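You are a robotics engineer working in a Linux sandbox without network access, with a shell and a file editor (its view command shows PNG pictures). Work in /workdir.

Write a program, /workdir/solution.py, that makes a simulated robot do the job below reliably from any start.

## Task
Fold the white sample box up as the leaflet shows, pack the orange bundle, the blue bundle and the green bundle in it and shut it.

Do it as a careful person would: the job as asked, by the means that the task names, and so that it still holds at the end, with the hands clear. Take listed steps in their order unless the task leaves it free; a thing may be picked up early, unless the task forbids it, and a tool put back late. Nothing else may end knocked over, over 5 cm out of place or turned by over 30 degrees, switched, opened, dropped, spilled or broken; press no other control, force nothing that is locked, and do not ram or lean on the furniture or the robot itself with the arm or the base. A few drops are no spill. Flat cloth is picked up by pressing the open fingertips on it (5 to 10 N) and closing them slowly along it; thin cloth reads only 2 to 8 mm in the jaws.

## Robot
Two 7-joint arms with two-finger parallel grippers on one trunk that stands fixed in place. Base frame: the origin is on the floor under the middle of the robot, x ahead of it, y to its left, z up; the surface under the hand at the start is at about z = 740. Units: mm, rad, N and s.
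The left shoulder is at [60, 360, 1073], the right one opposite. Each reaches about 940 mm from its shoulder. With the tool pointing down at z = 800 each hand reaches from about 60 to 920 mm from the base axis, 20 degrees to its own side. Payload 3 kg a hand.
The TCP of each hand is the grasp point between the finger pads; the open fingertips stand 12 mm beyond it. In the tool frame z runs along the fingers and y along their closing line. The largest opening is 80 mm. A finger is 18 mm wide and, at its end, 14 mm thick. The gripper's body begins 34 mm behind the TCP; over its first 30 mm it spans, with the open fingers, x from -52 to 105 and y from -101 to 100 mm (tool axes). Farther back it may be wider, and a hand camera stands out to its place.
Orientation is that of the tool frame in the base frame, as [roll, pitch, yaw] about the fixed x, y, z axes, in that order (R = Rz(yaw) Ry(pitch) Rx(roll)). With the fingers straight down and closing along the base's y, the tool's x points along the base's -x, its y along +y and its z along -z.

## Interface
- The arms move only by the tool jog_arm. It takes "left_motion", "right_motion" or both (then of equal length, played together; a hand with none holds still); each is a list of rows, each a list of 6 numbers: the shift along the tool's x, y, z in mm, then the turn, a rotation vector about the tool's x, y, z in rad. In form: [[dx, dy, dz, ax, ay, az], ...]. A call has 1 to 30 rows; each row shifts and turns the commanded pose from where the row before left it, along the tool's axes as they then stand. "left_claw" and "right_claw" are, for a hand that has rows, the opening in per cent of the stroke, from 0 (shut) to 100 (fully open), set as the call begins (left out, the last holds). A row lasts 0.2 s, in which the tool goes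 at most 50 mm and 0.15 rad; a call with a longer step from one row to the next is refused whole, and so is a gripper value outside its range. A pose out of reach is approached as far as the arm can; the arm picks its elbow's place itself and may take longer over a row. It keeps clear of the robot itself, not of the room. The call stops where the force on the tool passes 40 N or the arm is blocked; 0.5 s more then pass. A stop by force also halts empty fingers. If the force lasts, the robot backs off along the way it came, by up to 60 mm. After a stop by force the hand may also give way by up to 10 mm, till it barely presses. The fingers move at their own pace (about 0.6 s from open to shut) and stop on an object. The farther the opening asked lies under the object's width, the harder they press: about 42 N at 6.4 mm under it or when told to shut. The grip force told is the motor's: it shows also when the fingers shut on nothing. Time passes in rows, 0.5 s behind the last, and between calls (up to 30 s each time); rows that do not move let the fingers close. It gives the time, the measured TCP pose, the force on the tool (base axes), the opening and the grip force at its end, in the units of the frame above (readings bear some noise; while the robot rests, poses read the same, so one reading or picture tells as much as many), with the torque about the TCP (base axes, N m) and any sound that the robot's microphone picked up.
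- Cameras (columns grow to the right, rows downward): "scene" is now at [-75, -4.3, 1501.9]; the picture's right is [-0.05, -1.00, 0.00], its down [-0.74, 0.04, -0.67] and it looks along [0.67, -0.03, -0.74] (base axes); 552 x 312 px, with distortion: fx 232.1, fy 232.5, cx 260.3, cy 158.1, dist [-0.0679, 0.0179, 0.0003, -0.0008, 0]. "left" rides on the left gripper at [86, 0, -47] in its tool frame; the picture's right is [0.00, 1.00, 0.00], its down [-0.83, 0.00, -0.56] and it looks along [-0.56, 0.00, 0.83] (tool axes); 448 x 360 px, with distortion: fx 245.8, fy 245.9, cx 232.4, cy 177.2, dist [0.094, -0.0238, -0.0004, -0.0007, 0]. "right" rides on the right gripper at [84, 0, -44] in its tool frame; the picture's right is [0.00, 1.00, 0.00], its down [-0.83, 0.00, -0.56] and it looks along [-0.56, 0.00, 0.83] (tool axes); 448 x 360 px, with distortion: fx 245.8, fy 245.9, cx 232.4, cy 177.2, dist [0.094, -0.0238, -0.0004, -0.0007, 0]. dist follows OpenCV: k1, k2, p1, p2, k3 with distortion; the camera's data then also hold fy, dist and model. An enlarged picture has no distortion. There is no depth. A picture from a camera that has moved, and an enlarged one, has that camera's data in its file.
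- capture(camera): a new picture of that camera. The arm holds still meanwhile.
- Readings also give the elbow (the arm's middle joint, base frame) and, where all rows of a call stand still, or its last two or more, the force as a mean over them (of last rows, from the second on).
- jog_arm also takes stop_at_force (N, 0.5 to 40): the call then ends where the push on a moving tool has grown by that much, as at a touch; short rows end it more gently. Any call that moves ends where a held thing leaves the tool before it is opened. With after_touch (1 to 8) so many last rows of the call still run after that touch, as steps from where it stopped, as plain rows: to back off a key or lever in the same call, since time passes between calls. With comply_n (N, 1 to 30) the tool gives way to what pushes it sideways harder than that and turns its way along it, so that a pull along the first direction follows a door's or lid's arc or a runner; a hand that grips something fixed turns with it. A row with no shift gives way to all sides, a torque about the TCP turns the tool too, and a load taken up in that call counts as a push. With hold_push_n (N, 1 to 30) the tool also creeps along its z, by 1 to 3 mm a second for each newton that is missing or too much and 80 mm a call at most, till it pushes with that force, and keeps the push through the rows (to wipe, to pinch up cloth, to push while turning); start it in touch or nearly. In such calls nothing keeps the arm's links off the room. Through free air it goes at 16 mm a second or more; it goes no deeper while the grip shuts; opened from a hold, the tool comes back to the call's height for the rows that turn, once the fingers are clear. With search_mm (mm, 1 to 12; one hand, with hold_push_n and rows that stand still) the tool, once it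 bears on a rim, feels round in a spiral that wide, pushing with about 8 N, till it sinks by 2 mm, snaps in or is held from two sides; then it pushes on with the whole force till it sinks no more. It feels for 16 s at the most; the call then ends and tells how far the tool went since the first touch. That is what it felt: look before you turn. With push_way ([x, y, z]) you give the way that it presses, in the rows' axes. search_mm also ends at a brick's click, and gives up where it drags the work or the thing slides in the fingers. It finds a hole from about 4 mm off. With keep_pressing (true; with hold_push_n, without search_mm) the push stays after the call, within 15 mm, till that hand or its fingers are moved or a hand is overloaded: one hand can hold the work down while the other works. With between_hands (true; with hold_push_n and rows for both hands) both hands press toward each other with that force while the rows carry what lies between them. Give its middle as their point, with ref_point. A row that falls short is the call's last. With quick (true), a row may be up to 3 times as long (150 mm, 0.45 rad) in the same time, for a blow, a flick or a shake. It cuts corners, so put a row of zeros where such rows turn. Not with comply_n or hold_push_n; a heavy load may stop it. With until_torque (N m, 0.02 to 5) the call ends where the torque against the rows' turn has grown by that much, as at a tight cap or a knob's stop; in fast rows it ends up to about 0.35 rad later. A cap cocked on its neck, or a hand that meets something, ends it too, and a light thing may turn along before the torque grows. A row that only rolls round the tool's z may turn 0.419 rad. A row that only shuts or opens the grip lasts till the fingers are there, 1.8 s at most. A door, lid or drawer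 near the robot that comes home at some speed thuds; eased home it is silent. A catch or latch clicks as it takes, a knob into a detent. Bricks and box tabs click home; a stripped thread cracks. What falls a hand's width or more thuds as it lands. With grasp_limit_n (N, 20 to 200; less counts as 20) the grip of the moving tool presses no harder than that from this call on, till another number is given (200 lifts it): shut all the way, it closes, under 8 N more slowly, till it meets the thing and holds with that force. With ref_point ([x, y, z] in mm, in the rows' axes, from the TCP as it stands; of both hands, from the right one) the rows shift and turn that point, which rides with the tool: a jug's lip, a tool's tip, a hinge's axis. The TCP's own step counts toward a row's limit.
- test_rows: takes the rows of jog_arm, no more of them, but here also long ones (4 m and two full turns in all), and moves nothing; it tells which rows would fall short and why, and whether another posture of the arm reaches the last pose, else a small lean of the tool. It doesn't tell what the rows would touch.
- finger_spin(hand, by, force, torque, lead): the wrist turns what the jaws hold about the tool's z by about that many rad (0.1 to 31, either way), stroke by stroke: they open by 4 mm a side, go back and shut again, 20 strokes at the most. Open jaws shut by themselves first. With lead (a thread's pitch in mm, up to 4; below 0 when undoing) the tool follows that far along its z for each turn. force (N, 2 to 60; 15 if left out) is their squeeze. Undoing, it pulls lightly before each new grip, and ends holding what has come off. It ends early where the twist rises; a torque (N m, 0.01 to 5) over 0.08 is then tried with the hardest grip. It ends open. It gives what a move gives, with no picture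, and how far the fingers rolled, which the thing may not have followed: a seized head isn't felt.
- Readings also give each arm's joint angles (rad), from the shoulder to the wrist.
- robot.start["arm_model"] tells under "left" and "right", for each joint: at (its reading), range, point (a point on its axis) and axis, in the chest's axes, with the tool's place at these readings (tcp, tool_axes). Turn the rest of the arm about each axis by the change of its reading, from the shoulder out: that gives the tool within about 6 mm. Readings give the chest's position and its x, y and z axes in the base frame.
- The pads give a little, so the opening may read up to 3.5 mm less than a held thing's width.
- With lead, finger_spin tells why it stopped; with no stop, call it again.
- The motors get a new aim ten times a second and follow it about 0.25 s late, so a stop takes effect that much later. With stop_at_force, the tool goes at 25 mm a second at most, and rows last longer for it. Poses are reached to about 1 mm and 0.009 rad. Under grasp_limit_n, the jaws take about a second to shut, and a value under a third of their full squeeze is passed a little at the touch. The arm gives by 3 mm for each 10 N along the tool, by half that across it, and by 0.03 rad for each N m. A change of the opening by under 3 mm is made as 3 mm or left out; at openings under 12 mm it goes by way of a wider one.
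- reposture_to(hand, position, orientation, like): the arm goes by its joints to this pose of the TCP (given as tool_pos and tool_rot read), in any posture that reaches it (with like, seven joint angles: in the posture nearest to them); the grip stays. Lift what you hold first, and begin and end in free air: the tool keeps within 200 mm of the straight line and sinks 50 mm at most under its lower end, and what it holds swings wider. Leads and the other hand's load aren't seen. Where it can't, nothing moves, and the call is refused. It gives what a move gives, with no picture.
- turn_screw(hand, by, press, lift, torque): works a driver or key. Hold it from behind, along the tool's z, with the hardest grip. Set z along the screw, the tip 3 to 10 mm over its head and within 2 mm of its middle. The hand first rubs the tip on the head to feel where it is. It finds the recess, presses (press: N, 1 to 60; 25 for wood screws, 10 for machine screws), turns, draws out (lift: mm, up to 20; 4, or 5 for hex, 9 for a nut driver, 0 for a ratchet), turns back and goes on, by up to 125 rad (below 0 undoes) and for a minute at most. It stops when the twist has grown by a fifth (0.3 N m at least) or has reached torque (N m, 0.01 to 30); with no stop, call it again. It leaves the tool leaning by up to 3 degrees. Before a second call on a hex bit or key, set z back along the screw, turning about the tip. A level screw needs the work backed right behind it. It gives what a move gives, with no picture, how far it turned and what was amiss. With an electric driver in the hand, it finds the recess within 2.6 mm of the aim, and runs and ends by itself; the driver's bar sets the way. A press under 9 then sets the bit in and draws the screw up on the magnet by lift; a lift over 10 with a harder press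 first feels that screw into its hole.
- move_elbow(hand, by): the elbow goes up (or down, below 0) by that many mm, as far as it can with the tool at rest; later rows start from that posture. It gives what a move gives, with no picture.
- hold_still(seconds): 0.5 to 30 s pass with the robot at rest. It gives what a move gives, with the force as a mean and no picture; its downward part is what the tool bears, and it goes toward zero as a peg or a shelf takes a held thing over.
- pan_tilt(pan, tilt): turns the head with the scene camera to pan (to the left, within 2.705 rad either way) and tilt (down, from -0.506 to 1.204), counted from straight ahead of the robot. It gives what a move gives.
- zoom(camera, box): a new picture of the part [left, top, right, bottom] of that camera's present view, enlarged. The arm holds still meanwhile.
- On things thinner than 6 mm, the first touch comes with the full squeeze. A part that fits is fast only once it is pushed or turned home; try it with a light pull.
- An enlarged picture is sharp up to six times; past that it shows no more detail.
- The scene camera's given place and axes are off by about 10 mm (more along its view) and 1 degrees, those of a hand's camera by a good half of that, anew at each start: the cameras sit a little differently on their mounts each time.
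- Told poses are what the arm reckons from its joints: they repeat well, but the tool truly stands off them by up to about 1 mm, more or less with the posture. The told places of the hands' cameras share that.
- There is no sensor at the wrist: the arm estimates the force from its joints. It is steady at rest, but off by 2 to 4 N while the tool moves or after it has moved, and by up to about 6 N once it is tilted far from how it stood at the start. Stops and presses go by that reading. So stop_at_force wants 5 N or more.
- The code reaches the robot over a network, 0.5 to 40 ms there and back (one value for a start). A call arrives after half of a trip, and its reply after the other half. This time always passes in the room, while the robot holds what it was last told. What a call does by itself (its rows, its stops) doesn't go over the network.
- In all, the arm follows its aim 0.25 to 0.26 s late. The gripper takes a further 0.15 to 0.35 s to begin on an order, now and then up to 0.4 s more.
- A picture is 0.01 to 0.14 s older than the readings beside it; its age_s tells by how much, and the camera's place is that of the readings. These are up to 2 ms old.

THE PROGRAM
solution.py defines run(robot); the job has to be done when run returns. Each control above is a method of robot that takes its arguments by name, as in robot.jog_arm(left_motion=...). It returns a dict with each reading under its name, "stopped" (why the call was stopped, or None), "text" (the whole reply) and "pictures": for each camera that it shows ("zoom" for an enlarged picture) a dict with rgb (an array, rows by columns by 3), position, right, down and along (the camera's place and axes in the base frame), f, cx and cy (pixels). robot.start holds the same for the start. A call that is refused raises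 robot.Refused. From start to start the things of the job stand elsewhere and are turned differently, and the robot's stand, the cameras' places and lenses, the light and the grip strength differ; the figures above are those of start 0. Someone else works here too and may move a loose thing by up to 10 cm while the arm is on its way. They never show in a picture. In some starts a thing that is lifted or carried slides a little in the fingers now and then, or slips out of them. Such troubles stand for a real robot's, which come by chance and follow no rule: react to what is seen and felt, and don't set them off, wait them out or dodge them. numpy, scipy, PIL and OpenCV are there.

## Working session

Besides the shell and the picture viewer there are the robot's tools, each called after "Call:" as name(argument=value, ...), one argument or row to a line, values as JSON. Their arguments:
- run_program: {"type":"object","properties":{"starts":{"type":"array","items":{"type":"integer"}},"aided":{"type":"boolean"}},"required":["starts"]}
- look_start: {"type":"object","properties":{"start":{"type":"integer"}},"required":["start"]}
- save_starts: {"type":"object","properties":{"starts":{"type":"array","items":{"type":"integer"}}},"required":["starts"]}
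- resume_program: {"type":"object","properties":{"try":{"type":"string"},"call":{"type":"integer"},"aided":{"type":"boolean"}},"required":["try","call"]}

Start 0 reads:
time_s: 0.0
left_tool_pos: [620.8, 313.6, 984.5]
left_tool_rot: [3.142, 0.0, 3.14]
left_wrist_force: [0.0, 0.0, 0.0]
left_torque: [0.0, 0.0, 0.0]
left_opening: 80.0
left_finger_force: 0.0
left_joint angles: [0.093, 0.143, -0.01, 2.122, 0.002, 0.876, 0.08]
left_elbow: [186.2, 349.1, 1374.0]
right_tool_pos: [495.8, -244.6, 987.1]
right_tool_rot: [3.142, 0.0, -3.141]
right_wrist_force: [0.0, 0.0, 0.0]
right_torque: [0.0, 0.0, 0.0]
right_opening: 80.0
right_finger_force: 0.0
right_joint angles: [0.164, -0.171, 0.096, 2.501, 0.023, 0.812, 0.241]
right_elbow: [85.0, -347.9, 1398.1]
chest position: [-0.0, 0.2, 1073.1]
chest axes: [[1.0, 0.0, 0.0], [0.0, 1.0, 0.0], [0.0, 0.0, 1.0]]
head pan, tilt: [-0.049, 0.834]
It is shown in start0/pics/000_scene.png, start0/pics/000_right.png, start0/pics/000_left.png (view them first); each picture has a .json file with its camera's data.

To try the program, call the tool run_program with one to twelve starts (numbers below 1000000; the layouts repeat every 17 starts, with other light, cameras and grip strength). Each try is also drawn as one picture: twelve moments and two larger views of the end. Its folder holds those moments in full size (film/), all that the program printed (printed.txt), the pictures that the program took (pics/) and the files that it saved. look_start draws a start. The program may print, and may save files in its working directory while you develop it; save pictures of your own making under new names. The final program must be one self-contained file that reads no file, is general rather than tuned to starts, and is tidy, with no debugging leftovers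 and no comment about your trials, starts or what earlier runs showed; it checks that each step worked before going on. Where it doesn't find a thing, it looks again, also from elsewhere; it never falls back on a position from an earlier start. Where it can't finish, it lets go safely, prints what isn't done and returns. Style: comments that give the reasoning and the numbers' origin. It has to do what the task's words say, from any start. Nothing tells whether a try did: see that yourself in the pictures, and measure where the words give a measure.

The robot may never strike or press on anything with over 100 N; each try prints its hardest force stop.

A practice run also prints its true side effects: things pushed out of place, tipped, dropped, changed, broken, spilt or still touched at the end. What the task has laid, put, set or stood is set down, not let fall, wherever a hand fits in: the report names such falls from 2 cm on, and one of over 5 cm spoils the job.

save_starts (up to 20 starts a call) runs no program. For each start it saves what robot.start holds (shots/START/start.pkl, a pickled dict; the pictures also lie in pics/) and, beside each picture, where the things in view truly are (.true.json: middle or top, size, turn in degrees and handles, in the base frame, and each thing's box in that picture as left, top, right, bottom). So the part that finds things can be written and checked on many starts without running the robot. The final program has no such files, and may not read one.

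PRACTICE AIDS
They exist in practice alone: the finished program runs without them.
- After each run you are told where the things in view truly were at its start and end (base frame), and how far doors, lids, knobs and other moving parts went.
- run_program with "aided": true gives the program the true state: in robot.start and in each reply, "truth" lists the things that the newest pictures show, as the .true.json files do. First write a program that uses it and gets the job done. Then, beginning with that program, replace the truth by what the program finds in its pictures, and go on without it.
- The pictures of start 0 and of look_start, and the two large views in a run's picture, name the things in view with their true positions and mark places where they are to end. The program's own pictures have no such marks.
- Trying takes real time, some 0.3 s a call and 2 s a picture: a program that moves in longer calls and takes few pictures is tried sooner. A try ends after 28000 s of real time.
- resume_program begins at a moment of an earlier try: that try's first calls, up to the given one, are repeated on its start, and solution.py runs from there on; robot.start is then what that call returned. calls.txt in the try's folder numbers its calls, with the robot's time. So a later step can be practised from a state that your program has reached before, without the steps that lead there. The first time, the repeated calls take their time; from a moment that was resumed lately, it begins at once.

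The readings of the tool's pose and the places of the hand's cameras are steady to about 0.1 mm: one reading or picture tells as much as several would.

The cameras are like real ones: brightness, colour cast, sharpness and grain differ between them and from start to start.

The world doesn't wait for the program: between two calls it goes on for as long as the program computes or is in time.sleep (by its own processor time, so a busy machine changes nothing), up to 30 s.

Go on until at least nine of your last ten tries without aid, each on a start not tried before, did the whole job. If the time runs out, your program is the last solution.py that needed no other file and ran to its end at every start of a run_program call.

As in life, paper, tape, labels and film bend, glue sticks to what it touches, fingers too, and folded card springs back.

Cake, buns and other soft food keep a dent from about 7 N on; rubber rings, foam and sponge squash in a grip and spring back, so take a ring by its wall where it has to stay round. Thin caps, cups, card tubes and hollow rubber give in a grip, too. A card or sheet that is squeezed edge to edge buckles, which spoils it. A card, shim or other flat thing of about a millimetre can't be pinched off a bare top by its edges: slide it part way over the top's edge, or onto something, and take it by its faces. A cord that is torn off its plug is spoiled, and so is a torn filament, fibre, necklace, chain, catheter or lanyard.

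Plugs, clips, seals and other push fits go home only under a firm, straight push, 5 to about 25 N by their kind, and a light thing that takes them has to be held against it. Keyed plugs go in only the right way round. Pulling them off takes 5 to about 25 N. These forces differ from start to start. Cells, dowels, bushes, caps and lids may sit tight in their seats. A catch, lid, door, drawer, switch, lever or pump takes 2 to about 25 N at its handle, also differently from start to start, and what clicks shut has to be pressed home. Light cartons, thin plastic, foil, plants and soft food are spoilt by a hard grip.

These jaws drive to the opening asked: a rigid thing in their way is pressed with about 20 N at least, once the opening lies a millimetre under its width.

```bash
cd /workdir; ls -laR . | head -50; cat start0/pics/*.json; nproc; free -g; python3 -V
```

```text
.:
total 16
drwxr-xr-x  4 agent agent 4096 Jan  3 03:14 .
drwxr-xr-x 22 root  root  4096 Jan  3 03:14 ..
drwxr-xr-x  2 agent agent 4096 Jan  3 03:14 pics
drwxr-xr-x  3 agent agent 4096 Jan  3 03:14 start0

./pics:
total 8
drwxr-xr-x 2 agent agent 4096 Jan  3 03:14 .
drwxr-xr-x 4 agent agent 4096 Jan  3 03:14 ..

./start0:
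total 12
drwxr-xr-x 3 agent agent 4096 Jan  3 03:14 .
drwxr-xr-x 4 agent agent 4096 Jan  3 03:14 ..
drwxr-xr-x 2 agent agent 4096 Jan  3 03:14 pics

./start0/pics:
total 756
drwxr-xr-x 2 agent agent   4096 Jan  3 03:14 .
drwxr-xr-x 3 agent agent   4096 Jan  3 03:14 ..
-rw-r--r-- 1 agent agent    270 Jan  1  1970 000_left.json
-rw-r--r-- 1 agent agent 240017 Jan  1  1970 000_left.png
-rw-r--r-- 1 agent agent    273 Jan  1  1970 000_right.json
-rw-r--r-- 1 agent agent 243322 Jan  1  1970 000_right.png
-rw-r--r-- 1 agent agent    273 Jan  1  1970 000_scene.json
-rw-r--r-- 1 agent agent 262903 Jan  1  1970 000_scene.png
{"position": [535.6, 315.3, 1030.9], "right": [0.0007, 1.0, 0.0], "down": [0.8262, -0.0006, 0.5633], "along": [0.5633, -0.0004, -0.8262], "f": 245.8, "cx": 232.4, "cy": 177.2, "fy": 245.9, "dist": [0.094, -0.0238, -0.0004, -0.0007, 0], "model": "radial", "age_s": 0.108}{"position": [412.2, -245.8, 1031.5], "right": [-0.0009, 1.0, -0.0001], "down": [0.8258, 0.0007, 0.5639], "along": [0.5639, 0.0005, -0.8258], "f": 245.8, "cx": 232.4, "cy": 177.2, "fy": 245.9, "dist": [0.094, -0.0238, -0.0004, -0.0007, 0], "model": "radial", "age_s": 0.11}{"position": [-75.0, -4.3, 1501.9], "right": [-0.0481, -0.9988, 0.0], "down": [-0.7402, 0.0356, -0.6715], "along": [0.6707, -0.0323, -0.741], "f": 232.1, "cx": 260.3, "cy": 158.1, "fy": 232.5, "dist": [-0.0679, 0.0179, 0.0003, -0.0008, 0], "model": "radial", "age_s": 0.11}2
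               total        used        free      shared  buff/cache   available
Mem:               3           0           3           0           0           3
Swap:              0           0           0
Python 3.13.15
```

View /workdir/start0/pics/000_scene.png

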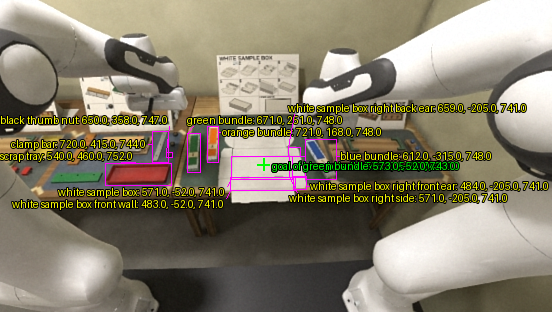

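View /workdir/start0/pics/000_left.png

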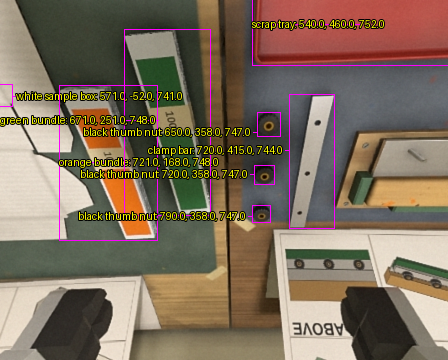

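View /workdir/start0/pics/000_right.png

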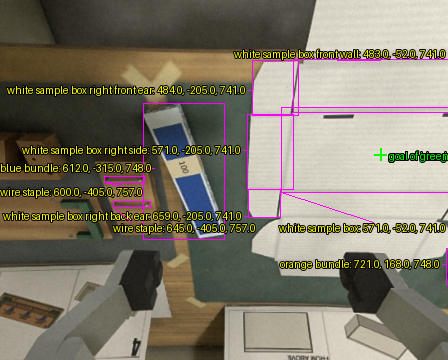

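Call:
save_starts(
  starts=[0,1,2,3,4,5,6,7,8,9,10,11,12,13,14,15,16],
)

```text
shots/0: start.pkl, pics/000_scene.true.json, pics/000_right.true.json, pics/000_left.true.json
shots/1: start.pkl, pics/000_scene.true.json, pics/000_right.true.json, pics/000_left.true.json
shots/2: start.pkl, pics/000_scene.true.json, pics/000_right.true.json, pics/000_left.true.json
shots/3: start.pkl, pics/000_scene.true.json, pics/000_right.true.json, pics/000_left.true.json
shots/4: start.pkl, pics/000_scene.true.json, pics/000_right.true.json, pics/000_left.true.json
shots/5: start.pkl, pics/000_scene.true.json, pics/000_right.true.json, pics/000_left.true.json
shots/6: start.pkl, pics/000_scene.true.json, pics/000_right.true.json, pics/000_left.true.json
shots/7: start.pkl, pics/000_scene.true.json, pics/000_right.true.json, pics/000_left.true.json
shots/8: start.pkl, pics/000_scene.true.json, pics/000_right.true.json, pics/000_left.true.json
shots/9: start.pkl, pics/000_scene.true.json, pics/000_right.true.json, pics/000_left.true.json
shots/10: start.pkl, pics/000_scene.true.json, pics/000_right.true.json, pics/000_left.true.json
shots/11: start.pkl, pics/000_scene.true.json, pics/000_right.true.json, pics/000_left.true.json
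shots/12: start.pkl, pics/000_scene.true.json, pics/000_right.true.json, pics/000_left.true.json
shots/13: start.pkl, pics/000_scene.true.json, pics/000_right.true.json, pics/000_left.true.json
shots/14: start.pkl, pics/000_scene.true.json, pics/000_right.true.json, pics/000_left.true.json
shots/15: start.pkl, pics/000_scene.true.json, pics/000_right.true.json, pics/000_left.true.json
shots/16: start.pkl, pics/000_scene.true.json, pics/000_right.true.json, pics/000_left.true.json
```

```bash
cd /workdir; ls shots/0 shots/0/pics; cat shots/0/pics/*scene*.true.json; python3 -c "
import pickle
d=pickle.load(open('shots/0/start.pkl','rb'))
for k,v in d.items():
    if k=='pictures':
        for c,p in v.items(): print(c,{a:(b if a!='rgb' else b.shape) for a,b in p.items()})
    else: print(k,':',v)
"
```

```text
shots/0:
pics
start.pkl

shots/0/pics:
000_left.json
000_left.png
000_left.true.json
000_right.json
000_right.png
000_right.true.json
000_scene.json
000_scene.png
000_scene.true.json
{"time_s": 0.0, "things": [{"name": "white sample box", "centre": [571.0, -52.0, 741.0], "size": [253.0, 123.0, 3.0], "yaw": -90.0, "tilt": 0, "foot_top_z": [740.0, 743.0], "box": [231, 156, 292, 179]}, {"name": "orange bundle", "centre": [721.0, 168.0, 748.0], "size": [222.0, 44.0, 16.0], "yaw": 3.0, "tilt": 0, "foot_top_z": [740.0, 756.0], "box": [207, 126, 218, 162]}, {"name": "white sample box inside", "top": [573.0, -52.0, 743.0], "size": [226.0, 86.0], "yaw": -90.0}, {"name": "blue bundle", "centre": [612.0, -315.0, 748.0], "size": [222.0, 44.0, 16.0], "yaw": 14.0, "tilt": 0, "foot_top_z": [740.0, 756.0], "box": [305, 139, 336, 179]}, {"name": "green bundle", "centre": [671.0, 251.0, 748.0], "size": [222.0, 44.0, 16.0], "yaw": 5.0, "tilt": 0, "foot_top_z": [740.0, 756.0], "box":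 [187, 133, 200, 172]}, {"name": "black thumb nut", "centre": [650.0, 358.0, 747.0], "size": [26.0, 26.0, 15.0], "yaw": -90.0, "tilt": 0, "foot_top_z": [740.0, 755.0], "box": [166, 152, 172, 157]}, {"name": "white sample box right front ear", "centre": [484.0, -205.0, 741.0], "handles": [[461.0, -201.0, 741.0]], "moves": "turns", "axis": [0.0, 1.0, 0.0], "pivot": [513.0, -206.0, 741.0], "now": -0.0, "shut_open": [90.0, 0.0], "box": [293, 176, 306, 189]}, {"name": "black thumb nut", "centre": [720.0, 358.0, 747.0], "size": [26.0, 26.0, 15.0], "yaw": -90.0, "tilt": 0, "foot_top_z": [740.0, 755.0]}, {"name": "white sample box right side", "centre": [571.0, -205.0, 741.0], "moves": "turns", "axis": [-1.0, 0.0, 0.0], "pivot": [571.0, -178.0, 741.0], "now": 0.0, "shut_open": [90.0, 0.0], "box": [289, 156, 305, 177]}, {"name": "clamp bar", "centre": [720.0, 415.0, 744.0], "size": [200.0, 22.0, 8.0], "yaw": 0.0, "tilt": 0, "foot_top_z": [740.0, 748.0], "box": [152, 131, 168, 162]}, {"name": "scrap tray", "centre": [540.0, 460.0, 752.0], "size": [245.0, 90.0, 25.0], "yaw": -90.0, "tilt": 0, "foot_top_z": [740.0, 765.0], "box": [105, 163, 171, 185]}, {"name": "black thumb nut", "centre": [790.0, 358.0, 747.0], "size": [26.0, 26.0, 15.0], "yaw": -90.0, "tilt": 0, "foot_top_z": [740.0, 755.0]}, {"name": "wire staple", "centre": [600.0, -405.0, 757.0], "size": [51.0, 3.0, 21.0], "yaw": -90.0, "tilt": 0, "foot_top_z": [746.0, 767.0]}, {"name": "white sample box right back ear", "centre": [659.0, -205.0, 741.0], "handles": [[682.0, -200.0, 741.0]], "moves": "turns", "axis": [0.0, -1.0, 0.0], "pivot": [630.0, -206.0, 741.0], "now": 0.0, "shut_open": [90.0, 0.0], "box": [288, 147, 300, 156]}, {"name": "white sample box front wall", "centre": [483.0, -52.0, 741.0], "moves": "turns", "axis":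 [0.0, 1.0, 0.0], "pivot": [510.0, -52.0, 741.0], "now": -0.0, "shut_open": [90.0, 0.0], "box": [230, 177, 295, 190]}, {"name": "wire staple", "centre": [645.0, -405.0, 757.0], "size": [51.0, 3.0, 21.0], "yaw": -90.0, "tilt": 0, "foot_top_z": [746.0, 767.0]}]}stopped : None
text : time_s: 0.0
left_tool_pos: [620.8, 313.6, 984.5]
left_tool_rot: [3.142, 0.0, 3.14]
left_wrist_force: [0.0, 0.0, 0.0]
left_torque: [0.0, 0.0, 0.0]
left_opening: 80.0
left_finger_force: 0.0
left_joint angles: [0.093, 0.143, -0.01, 2.122, 0.002, 0.876, 0.08]
left_elbow: [186.2, 349.1, 1374.0]
right_tool_pos: [495.8, -244.6, 987.1]
right_tool_rot: [3.142, 0.0, -3.141]
right_wrist_force: [0.0, 0.0, 0.0]
right_torque: [0.0, 0.0, 0.0]
right_opening: 80.0
right_finger_force: 0.0
right_joint angles: [0.164, -0.171, 0.096, 2.501, 0.023, 0.812, 0.241]
right_elbow: [85.0, -347.9, 1398.1]
chest position: [-0.0, 0.2, 1073.1]
chest axes: [[1.0, 0.0, 0.0], [0.0, 1.0, 0.0], [0.0, 0.0, 1.0]]
head pan, tilt: [-0.049, 0.834]
time_s : 0.0
left_tool_pos : [620.8, 313.6, 984.5]
left_tool_rot : [3.142, 0.0, 3.14]
left_wrist_force : [0.0, 0.0, 0.0]
left_torque : [0.0, 0.0, 0.0]
left_opening : 80.0
left_finger_force : 0.0
left_joint angles : [0.093, 0.143, -0.01, 2.122, 0.002, 0.876, 0.08]
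left_elbow : [186.2, 349.1, 1374.0]
right_tool_pos : [495.8, -244.6, 987.1]
right_tool_rot : [3.142, 0.0, -3.141]
right_wrist_force : [0.0, 0.0, 0.0]
right_torque : [0.0, 0.0, 0.0]
right_opening : 80.0
right_finger_force : 0.0
right_joint angles : [0.164, -0.171, 0.096, 2.501, 0.023, 0.812, 0.241]
right_elbow : [85.0, -347.9, 1398.1]
chest position : [-0.0, 0.2, 1073.1]
chest axes : [[1.0, 0.0, 0.0], [0.0, 1.0, 0.0], [0.0, 0.0, 1.0]]
head pan, tilt : [-0.049, 0.834]
scene {'position': array([ -75. ,   -4.3, 1501.9]), 'right': array([-0.0481, -0.9988,  0.    ]), 'down': array([-0.7402,  0.0356, -0.6715]), 'along': array([ 0.6707, -0.0323, -0.741 ]), 'f': 232.1, 'cx': 260.3, 'cy': 158.1, 'fy': 232.5, 'dist': array([-0.0679,  0.0179,  0.0003, -0.0008,  0.    ]), 'model': 'radial', 'age_s': 0.11, 'rgb': (312, 552, 3)}
right {'position': array([ 412.2, -245.8, 1031.5]), 'right': array([-9.e-04,  1.e+00, -1.e-04]), 'down': array([8.258e-01, 7.000e-04, 5.639e-01]), 'along': array([ 5.639e-01,  5.000e-04, -8.258e-01]), 'f': 245.8, 'cx': 232.4, 'cy': 177.2, 'fy': 245.9, 'dist': array([ 0.094 , -0.0238, -0.0004, -0.0007,  0.    ]), 'model': 'radial', 'age_s': 0.11, 'rgb': (360, 448, 3)}
left {'position': array([ 535.6,  315.3, 1030.9]), 'right': array([7.e-04, 1.e+00, 0.e+00]), 'down': array([ 8.262e-01, -6.000e-04,  5.633e-01]), 'along': array([ 5.633e-01, -4.000e-04, -8.262e-01]), 'f': 245.8, 'cx': 232.4, 'cy': 177.2, 'fy': 245.9, 'dist': array([ 0.094 , -0.0238, -0.0004, -0.0007,  0.    ]), 'model': 'radial', 'age_s': 0.108, 'rgb': (360, 448, 3)}
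arm_model : {'left': {'at': [0.09198, 0.14347, -0.00977, 2.1218, 0.0014, 0.8765, 0.08029], 'range': [[-2.86234, 2.86234], [-1.72788, 1.72788], [-2.86234, 2.86234], [0.10472, 3.03687], [-2.86234, 2.86234], [-0.57596, 3.12414], [-3.64774, 2.07694]], 'point': [[60.0, 360.0, 0.0], [60.0, 360.0, 0.0], [105.0, 355.8, 312.8], [186.4, 349.2, 301.0], [533.1, 320.8, 118.6], [533.1, 320.8, 118.6], [620.8, 313.7, 11.6]], 'axis': [[0.0, 0.0, -1.0], [0.0919, 0.9958, 0.0], [-0.1424, 0.0131, -0.9897], [0.0822, 0.9966, 0.0014], [-0.7659, 0.0623, 0.64], [0.0813, 0.9967, 0.0003], [0.0001, -0.0003, 1.0]], 'slides': [False, False, False, False, False, False, False], 'tcp': [620.8, 313.7, -88.4], 'tool_axes': [[-1.0, 0.0011, 0.0001], [0.0011, 1.0, 0.0003], [-0.0001, 0.0003, -1.0]]}, 'right': {'at': [0.16336, -0.17174, 0.09512, 2.50123, 0.02251, 0.81105, 0.24138], 'range': [[-2.86234, 2.86234], [-1.72788, 1.72788], [-2.86234, 2.86234], [0.10472, 3.03687], [-2.86234, 2.86234], [-0.57596, 3.12414], [-3.64774, 2.07694]], 'point': [[60.0, -360.0, 0.0], [60.0, -360.0, 0.0], [6.7, -368.8, 311.4], [85.3, -347.9, 325.4], [410.4, -265.8, 120.9], [410.4, -265.8, 120.9], [495.9, -244.7, 13.9]], 'axis': [[0.0, 0.0, 1.0], [-0.1627, 0.9867, 0.0], [-0.1686, -0.0278, 0.9853], [-0.2543, 0.967, -0.0162], [0.7043, 0.1737, -0.6884], [-0.2394, 0.9709, 0.0], [0.0005, 0.0002, -1.0]], 'slides': [False, False, False, False, False, False, False], 'tcp': [495.9, -244.7, -86.1], 'tool_axes': [[-1.0, -0.0004, -0.0005], [-0.0004, 1.0, 0.0002], [0.0005, 0.0002, -1.0]]}}
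```

```bash
cd /workdir; cat > solution.py <<'E'
import numpy as np
def run(robot):
    print(robot.start.get('truth'))
    for box in ([205,45,315,120],[215,52,265,90],[255,52,305,90],[215,78,265,116],[255,78,305,116],[200,105,340,215]):
        r=robot.zoom(camera='scene',box=box)
        print(r['text'], r['pictures']['zoom']['rgb'].shape)
E
python3 - <<'E'
import json,pickle
for s in range(17):
    d=pickle.load(open(f'/workdir/shots/{s}/start.pkl','rb'))
    print(s,d['left_tool_pos'],d['right_tool_pos'],d['chest position'],d['head pan, tilt'])
    seen={}
    for c in ('scene','left','right'):
        for t in json.load(open(f'/workdir/shots/{s}/pics/000_{c}.true.json'))['things']:
            seen[t['name']]=t
    for n,t in seen.items():
        if 'bundle' in n or n=='white sample box': print('   ',n,t['centre'],t['size'],t['yaw'])
    print('   ',[n for n in seen if 'bundle' not in n and 'sample box' not in n])
E
```

```text
0 [620.8, 313.6, 984.5] [495.8, -244.6, 987.1] [-0.0, 0.2, 1073.1] [-0.049, 0.834]
    white sample box [571.0, -52.0, 741.0] [253.0, 123.0, 3.0] -90.0
    orange bundle [721.0, 168.0, 748.0] [222.0, 44.0, 16.0] 3.0
    blue bundle [612.0, -315.0, 748.0] [222.0, 44.0, 16.0] 14.0
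    green bundle [671.0, 251.0, 748.0] [222.0, 44.0, 16.0] 5.0
    ['black thumb nut', 'clamp bar', 'scrap tray', 'wire staple']
1 [511.4, 177.5, 1058.5] [580.8, -382.9, 990.9] [0.2, 0.1, 1072.9] [-0.349, 0.817]
    white sample box [582.0, -143.0, 741.0] [253.0, 123.0, 3.0] -95.0
    orange bundle [574.0, 111.0, 748.0] [222.0, 44.0, 16.0] 1.0
    blue bundle [593.0, -362.0, 748.0] [222.0, 44.0, 16.0] -171.0
    green bundle [601.0, 189.0, 748.0] [222.0, 44.0, 16.0] 3.0
    ['wire staple', 'black thumb nut']
2 [617.0, 148.7, 1039.2] [552.2, -387.2, 1037.3] [-0.2, -0.2, 1073.0] [-0.134, 0.845]
    white sample box [660.0, -161.0, 741.0] [253.0, 123.0, 3.0] 92.0
    orange bundle [646.0, 133.0, 748.0] [222.0, 44.0, 16.0] -4.0
    blue bundle [666.0, -374.0, 748.0] [222.0, 44.0, 16.0] -5.0
    green bundle [581.0, 208.0, 748.0] [222.0, 44.0, 16.0] 0.0
    ['wire staple', 'black thumb nut']
3 [495.1, 189.8, 1080.6] [587.8, -310.6, 994.4] [-0.0, -0.1, 1072.9] [-0.202, 0.845]
    white sample box [587.0, -117.0, 741.0] [253.0, 123.0, 3.0] -90.0
    orange bundle [646.0, 127.0, 748.0] [222.0, 44.0, 16.0] 2.0
    blue bundle [599.0, -349.0, 748.0] [222.0, 44.0, 16.0] -161.0
    green bundle [756.0, 216.0, 748.0] [222.0, 44.0, 16.0] 0.0
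    ['wire staple']
4 [498.1, 252.7, 1044.7] [596.8, -323.2, 998.9] [-0.1, -0.1, 1072.9] [-0.04, 0.822]
    white sample box [563.0, -58.0, 741.0] [253.0, 123.0, 3.0] -84.0
    orange bundle [602.0, 170.0, 748.0] [222.0, 44.0, 16.0] 177.0
    blue bundle [670.0, -310.0, 748.0] [222.0, 44.0, 16.0] 167.0
    green bundle [691.0, 268.0, 748.0] [222.0, 44.0, 16.0] 175.0
    ['wire staple', 'black thumb nut']
5 [534.6, 176.9, 1076.8] [432.8, -308.8, 1080.0] [-0.1, -0.2, 1072.9] [-0.127, 0.813]
    white sample box [582.0, -170.0, 741.0] [253.0, 123.0, 3.0] -68.0
    orange bundle [711.0, 88.0, 748.0] [222.0, 44.0, 16.0] -170.0
    blue bundle [679.0, -400.0, 748.0] [222.0, 44.0, 16.0] 2.0
    green bundle [680.0, 182.0, 748.0] [222.0, 44.0, 16.0] 0.0
    ['black thumb nut', 'scrap tray']
6 [538.6, 177.2, 999.2] [574.6, -262.6, 1079.9] [0.2, -0.1, 1073.1] [0.021, 0.812]
    white sample box [573.0, -61.0, 741.0] [253.0, 123.0, 3.0] -100.0
    orange bundle [696.0, 187.0, 748.0] [222.0, 44.0, 16.0] -5.0
    blue bundle [650.0, -309.0, 748.0] [222.0, 44.0, 16.0] 6.0
    green bundle [617.0, 281.0, 748.0] [222.0, 44.0, 16.0] -10.0
    ['black thumb nut', 'wire staple']
7 [568.4, 212.0, 981.2] [595.2, -315.5, 1027.5] [-0.0, 0.0, 1072.9] [-0.117, 0.866]
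    white sample box [555.0, -131.0, 741.0] [253.0, 123.0, 3.0] -82.0
    orange bundle [649.0, 108.0, 748.0] [222.0, 44.0, 16.0] -4.0
    blue bundle [706.0, -346.0, 748.0] [222.0, 44.0, 16.0] -6.0
    green bundle [559.0, 197.0, 748.0] [222.0, 44.0, 16.0] -5.0
    ['black thumb nut', 'clamp bar', 'wire staple']
8 [567.8, 240.6, 1026.1] [574.5, -289.2, 1013.3] [-0.2, -0.0, 1073.0] [-0.075, 0.855]
    white sample box [546.0, -51.0, 741.0] [253.0, 123.0, 3.0] -97.0
    orange bundle [668.0, 172.0, 748.0] [222.0, 44.0, 16.0] -4.0
    blue bundle [583.0, -313.0, 748.0] [222.0, 44.0, 16.0] -5.0
    green bundle [594.0, 245.0, 748.0] [222.0, 44.0, 16.0] -3.0
    ['wire staple', 'black thumb nut']
9 [546.5, 217.6, 1029.6] [591.4, -244.5, 972.5] [-0.0, 0.0, 1072.9] [-0.024, 0.838]
    white sample box [592.0, -16.0, 741.0] [253.0, 123.0, 3.0] -81.0
    orange bundle [609.0, 222.0, 748.0] [222.0, 44.0, 16.0] 6.0
    blue bundle [688.0, -257.0, 748.0] [222.0, 44.0, 16.0] 8.0
    green bundle [676.0, 309.0, 748.0] [222.0, 44.0, 16.0] -3.0
    ['wire staple']
10 [537.9, 267.8, 1037.3] [650.2, -154.5, 990.4] [0.1, 0.0, 1073.3] [0.108, 0.827]
    white sample box [591.0, 33.0, 741.0] [253.0, 123.0, 3.0] -94.0
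    orange bundle [690.0, 269.0, 748.0] [222.0, 44.0, 16.0] 0.0
    blue bundle [639.0, -231.0, 748.0] [222.0, 44.0, 16.0] 1.0
    green bundle [686.0, 350.0, 748.0] [222.0, 44.0, 16.0] 8.0
    ['wire staple']
11 [586.7, 200.2, 1065.1] [531.0, -311.6, 1077.2] [0.0, 0.1, 1072.9] [-0.211, 0.871]
    white sample box [585.0, -101.0, 741.0] [253.0, 123.0, 3.0] -97.0
    orange bundle [681.0, 113.0, 748.0] [222.0, 44.0, 16.0] 3.0
    blue bundle [565.0, -353.0, 748.0] [222.0, 44.0, 16.0] 10.0
    green bundle [667.0, 214.0, 748.0] [222.0, 44.0, 16.0] -2.0
    ['black thumb nut', 'wire staple']
12 [519.6, 324.2, 1004.1] [653.5, -209.9, 1037.1] [-0.0, -0.1, 1072.9] [0.049, 0.819]
    white sample box [590.0, 48.0, 741.0] [253.0, 123.0, 3.0] -95.0
    orange bundle [677.0, 274.0, 748.0] [222.0, 44.0, 16.0] -2.0
    blue bundle [630.0, -202.0, 748.0] [222.0, 44.0, 16.0] -171.0
    green bundle [700.0, 357.0, 748.0] [222.0, 44.0, 16.0] -1.0
    ['wire staple', 'black thumb nut', 'scrap tray']
13 [461.2, 328.6, 1079.5] [636.9, -132.8, 1057.1] [0.0, 0.2, 1072.9] [0.037, 0.803]
    white sample box [607.0, 37.0, 741.0] [253.0, 123.0, 3.0] -95.0
    orange bundle [793.0, 286.0, 748.0] [222.0, 44.0, 16.0] -1.0
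    blue bundle [622.0, -199.0, 748.0] [222.0, 44.0, 16.0] 7.0
    green bundle [679.0, 354.0, 748.0] [222.0, 44.0, 16.0] 0.0
    ['wire staple']
14 [549.4, 219.9, 1057.9] [487.1, -221.2, 1057.3] [0.0, -0.0, 1072.9] [-0.164, 0.88]
    white sample box [584.0, -86.0, 741.0] [253.0, 123.0, 3.0] -84.0
    orange bundle [545.0, 133.0, 748.0] [222.0, 44.0, 16.0] 0.0
    blue bundle [591.0, -361.0, 748.0] [222.0, 44.0, 16.0] 179.0
    green bundle [574.0, 207.0, 748.0] [222.0, 44.0, 16.0] 4.0
    ['black thumb nut', 'clamp bar']
15 [494.3, 144.5, 1038.2] [501.8, -321.1, 977.3] [-0.1, 0.1, 1072.8] [-0.22, 0.848]
    white sample box [591.0, -148.0, 741.0] [253.0, 123.0, 3.0] -83.0
    orange bundle [624.0, 118.0, 748.0] [222.0, 44.0, 16.0] 5.0
    blue bundle [582.0, -363.0, 748.0] [222.0, 44.0, 16.0] -2.0
    green bundle [611.0, 210.0, 748.0] [222.0, 44.0, 16.0] -1.0
    ['wire staple']
16 [493.7, 192.6, 988.8] [630.4, -175.7, 1042.6] [0.1, 0.0, 1073.0] [0.01, 0.82]
    white sample box [604.0, -26.0, 741.0] [253.0, 123.0, 3.0] -87.0
    orange bundle [708.0, 248.0, 748.0] [222.0, 44.0, 16.0] 4.0
    blue bundle [695.0, -241.0, 748.0] [222.0, 44.0, 16.0] 177.0
    green bundle [599.0, 324.0, 748.0] [222.0, 44.0, 16.0] -4.0
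    ['wire staple']
```

Call:
run_program(
  starts=[0],
  aided=true,
)

```text
start 0: the program ran to its end; ended at 0 s after 6 calls; force stops 0; side effects: none; picture: runs/002_start0/film.png
truly, at the start (base frame, mm): white sample box middle [571.0, -52.0, 741.0], turned -90.0 degrees; orange bundle middle [721.0, 168.0, 748.0], turned 3.0 degrees; white sample box inside top [573.0, -52.0, 743.0], turned -90.0 degrees; blue bundle middle [612.0, -315.0, 748.0], turned 14.0 degrees; green bundle middle [671.0, 251.0, 748.0], turned 5.0 degrees; black thumb nut middle [650.0, 358.0, 747.0], turned -90.0 degrees; white sample box right front ear middle [484.0, -205.0, 741.0], turned to -0.0 degrees (shut 90.0, open 0.0); black thumb nut middle [720.0, 358.0, 747.0], turned -90.0 degrees; white sample box right side middle [571.0, -205.0, 741.0], turned to 0.0 degrees (shut 90.0, open 0.0); clamp bar middle [720.0, 415.0, 744.0], turned 0.0 degrees; scrap tray middle [540.0, 460.0, 752.0], turned -90.0 degrees; black thumb nut middle [790.0, 358.0, 747.0], turned -90.0 degrees; wire staple middle [600.0, -405.0, 757.0], turned -90.0 degrees; white sample box right back ear middle [659.0, -205.0, 741.0], turned to 0.0 degrees (shut 90.0, open 0.0); white sample box front wall middle [483.0, -52.0, 741.0], turned to -0.0 degrees (shut 90.0, open 0.0); wire staple middle [645.0, -405.0, 757.0], turned -90.0 degrees
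truly, at the end (base frame, mm): white sample box middle [571.0, -52.0, 741.0], turned -90.0 degrees; orange bundle middle [721.0, 168.0, 748.0], turned 3.0 degrees; white sample box inside top [573.0, -52.0, 743.0], turned -90.0 degrees; blue bundle middle [612.0, -315.0, 748.0], turned 14.0 degrees; green bundle middle [671.0, 251.0, 748.0], turned 5.0 degrees; black thumb nut middle [650.0, 358.0, 747.0], turned -90.0 degrees; white sample box right front ear middle [484.0, -205.0, 741.0], turned to -0.0 degrees (shut 90.0, open 0.0); black thumb nut middle [720.0, 358.0, 747.0], turned -90.0 degrees; white sample box right side middle [571.0, -205.0, 741.0], turned to 0.0 degrees (shut 90.0, open 0.0); clamp bar middle [720.0, 415.0, 744.0], turned 0.0 degrees; scrap tray middle [540.0, 460.0, 752.0], turned -90.0 degrees; black thumb nut middle [790.0, 358.0, 747.0], turned -90.0 degrees; wire staple middle [600.0, -405.0, 757.0], turned -90.0 degrees; white sample box right back ear middle [659.0, -205.0, 741.0], turned to 0.0 degrees (shut 90.0, open 0.0); white sample box front wall middle [483.0, -52.0, 741.0], turned to -0.0 degrees (shut 90.0, open 0.0); wire staple middle [645.0, -405.0, 757.0], turned -90.0 degrees
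truly, parts that move: white sample box right front ear turns from 90 (shut) to 0 (open) degrees: -0 at the start, -0 to -0 on the way, -0 at the end; white sample box right side turns from 90 (shut) to 0 (open) degrees: 0 at the start, 0 to 0 on the way, 0 at the end; white sample box right back ear turns from 90 (shut) to 0 (open) degrees: 0 at the start, 0 to 0 on the way, 0 at the end; white sample box front wall turns from 90 (shut) to 0 (open) degrees: -0 at the start, -0 to -0 on the way, -0 at the end
6.0], 'yaw': -90.0}, {'name': 'blue bundle', 'centre': [612.0, -315.0, 748.0], 'size': [222.0, 44.0, 16.0], 'yaw': 14.0, 'tilt': 0, 'foot_top_z': [740.0, 756.0]}, {'name': 'green bundle', 'centre': [671.0, 251.0, 748.0], 'size': [222.0, 44.0, 16.0], 'yaw': 5.0, 'tilt': 0, 'foot_top_z': [740.0, 756.0]}, {'name': 'black thumb nut', 'centre': [650.0, 358.0, 747.0], 'size': [26.0, 26.0, 15.0], 'yaw': -90.0, 'tilt': 0, 'foot_top_z': [740.0, 755.0]}, {'name': 'white sample box right front ear', 'centre': [484.0, -205.0, 741.0], 'handles': [[461.0, -201.0, 741.0]], 'moves': 'turns', 'axis': [0.0, 1.0, 0.0], 'pivot': [513.0, -206.0, 741.0], 'now': -0.0, 'shut_open': [90.0, 0.0]}, {'name': 'black thumb nut', 'centre': [720.0, 358.0, 747.0], 'size': [26.0, 26.0, 15.0], 'yaw': -90.0, 'tilt': 0, 'foot_top_z': [740.0, 755.0]}, {'name': 'white sample box right side', 'centre': [571.0, -205.0, 741.0], 'moves': 'turns', 'axis': [-1.0, 0.0, 0.0], 'pivot': [571.0, -178.0, 741.0], 'now': 0.0, 'shut_open': [90.0, 0.0]}, {'name': 'clamp bar', 'centre': [720.0, 415.0, 744.0], 'size': [200.0, 22.0, 8.0], 'yaw': 0.0, 'tilt': 0, 'foot_top_z': [740.0, 748.0]}, {'name': 'scrap tray', 'centre': [540.0, 460.0, 752.0], 'size': [245.0, 90.0, 25.0], 'yaw': -90.0, 'tilt': 0, 'foot_top_z': [740.0,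 765.0]}, {'name': 'black thumb nut', 'centre': [790.0, 358.0, 747.0], 'size': [26.0, 26.0, 15.0], 'yaw': -90.0, 'tilt': 0, 'foot_top_z': [740.0, 755.0]}, {'name': 'wire staple', 'centre': [600.0, -405.0, 757.0], 'size': [51.0, 3.0, 21.0], 'yaw': -90.0, 'tilt': 0, 'foot_top_z': [746.0, 767.0]}, {'name': 'white sample box right back ear', 'centre': [659.0, -205.0, 741.0], 'handles': [[682.0, -200.0, 741.0]], 'moves': 'turns', 'axis': [0.0, -1.0, 0.0], 'pivot': [630.0, -206.0, 741.0], 'now': 0.0, 'shut_open': [90.0, 0.0]}, {'name': 'white sample box front wall', 'centre': [483.0, -52.0, 741.0], 'moves': 'turns', 'axis': [0.0, 1.0, 0.0], 'pivot': [510.0, -52.0, 741.0], 'now': -0.0, 'shut_open': [90.0, 0.0]}, {'name': 'wire staple', 'centre': [645.0, -405.0, 757.0], 'size': [51.0, 3.0, 21.0], 'yaw': -90.0, 'tilt': 0, 'foot_top_z': [746.0, 767.0]}]
4.08 times; it has an f, cx and cy of its own (315, 552, 3)
8.02 times; it has an f, cx and cy of its own (315, 552, 3)
8.00 times; it has an f, cx and cy of its own (315, 552, 3)
8.13 times; it has an f, cx and cy of its own (315, 552, 3)
8.13 times; it has an f, cx and cy of its own (315, 552, 3)
2.83 times; it has an f, cx and cy of its own (315, 552, 3)
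```

```bash
cd /workdir; ls -R runs/002_start0 | head -50; cat runs/002_start0/calls.txt
```

```text
runs/002_start0:
calls.txt
film
film.png
pics
printed.txt
solution.py

runs/002_start0/film:
00_0s.png
01_0s.png
02_0s.png
03_0s.png
04_0s.png
05_0s.png
06_0s.png
07_0s.png
08_0s.png
09_0s.png
10_0s.png
11_0s.png

runs/002_start0/pics:
000_left.json
000_left.png
000_right.json
000_right.png
000_scene.json
000_scene.png
001_zoom.json
001_zoom.png
002_zoom.json
002_zoom.png
003_zoom.json
003_zoom.png
004_zoom.json
004_zoom.png
005_zoom.json
005_zoom.png
006_zoom.json
006_zoom.png
1 0.0 s zoom
2 0.1 s zoom
3 0.1 s zoom
4 0.1 s zoom
5 0.2 s zoom
6 0.2 s zoom
```

View /workdir/runs/002_start0/film.png

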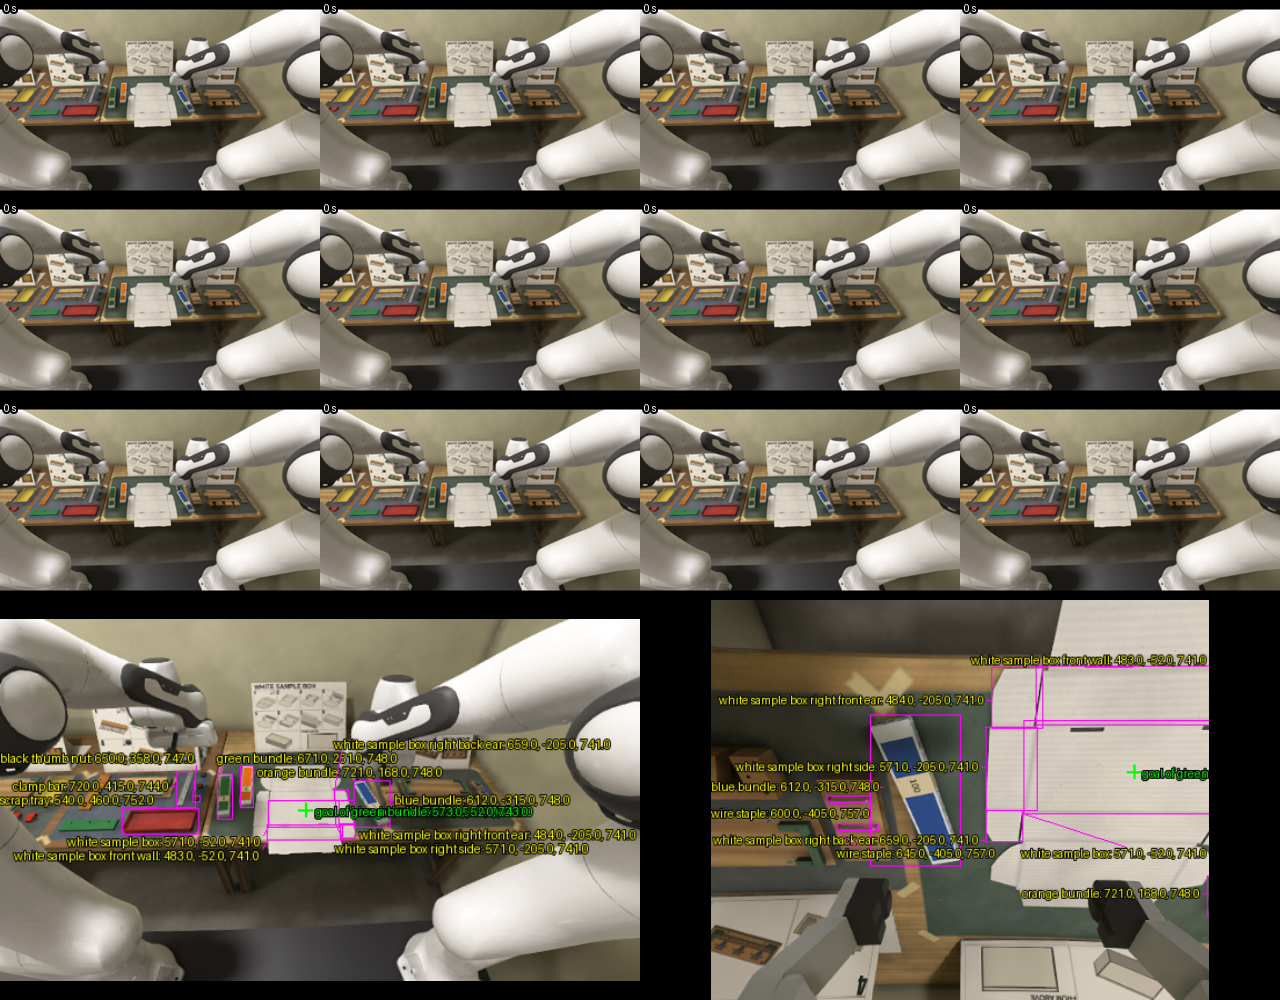

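```bash
cd /workdir; mkdir -p v; cat > mont.py <<'E'
import sys
from PIL import Image
def mont(files,out,cols=2,scale=1.0):
    ims=[Image.open(f).convert('RGB') if isinstance(f,str) else f for f in files]
    ims=[i.resize((int(i.width*scale),int(i.height*scale)),Image.LANCZOS) for i in ims]
    w=max(i.width for i in ims);h=max(i.height for i in ims)
    rows=(len(ims)+cols-1)//cols
    M=Image.new('RGB',(w*cols,h*rows))
    for k,i in enumerate(ims): M.paste(i,((k%cols)*w,(k//cols)*h))
    M.save(out)
if __name__=='__main__':
    mont(sys.argv[4:],sys.argv[1],int(sys.argv[2]),float(sys.argv[3]))
E
python3 mont.py v/a.png 2 1.4 runs/002_start0/pics/00[1-6]_zoom.png
```

```text
(no output)
```

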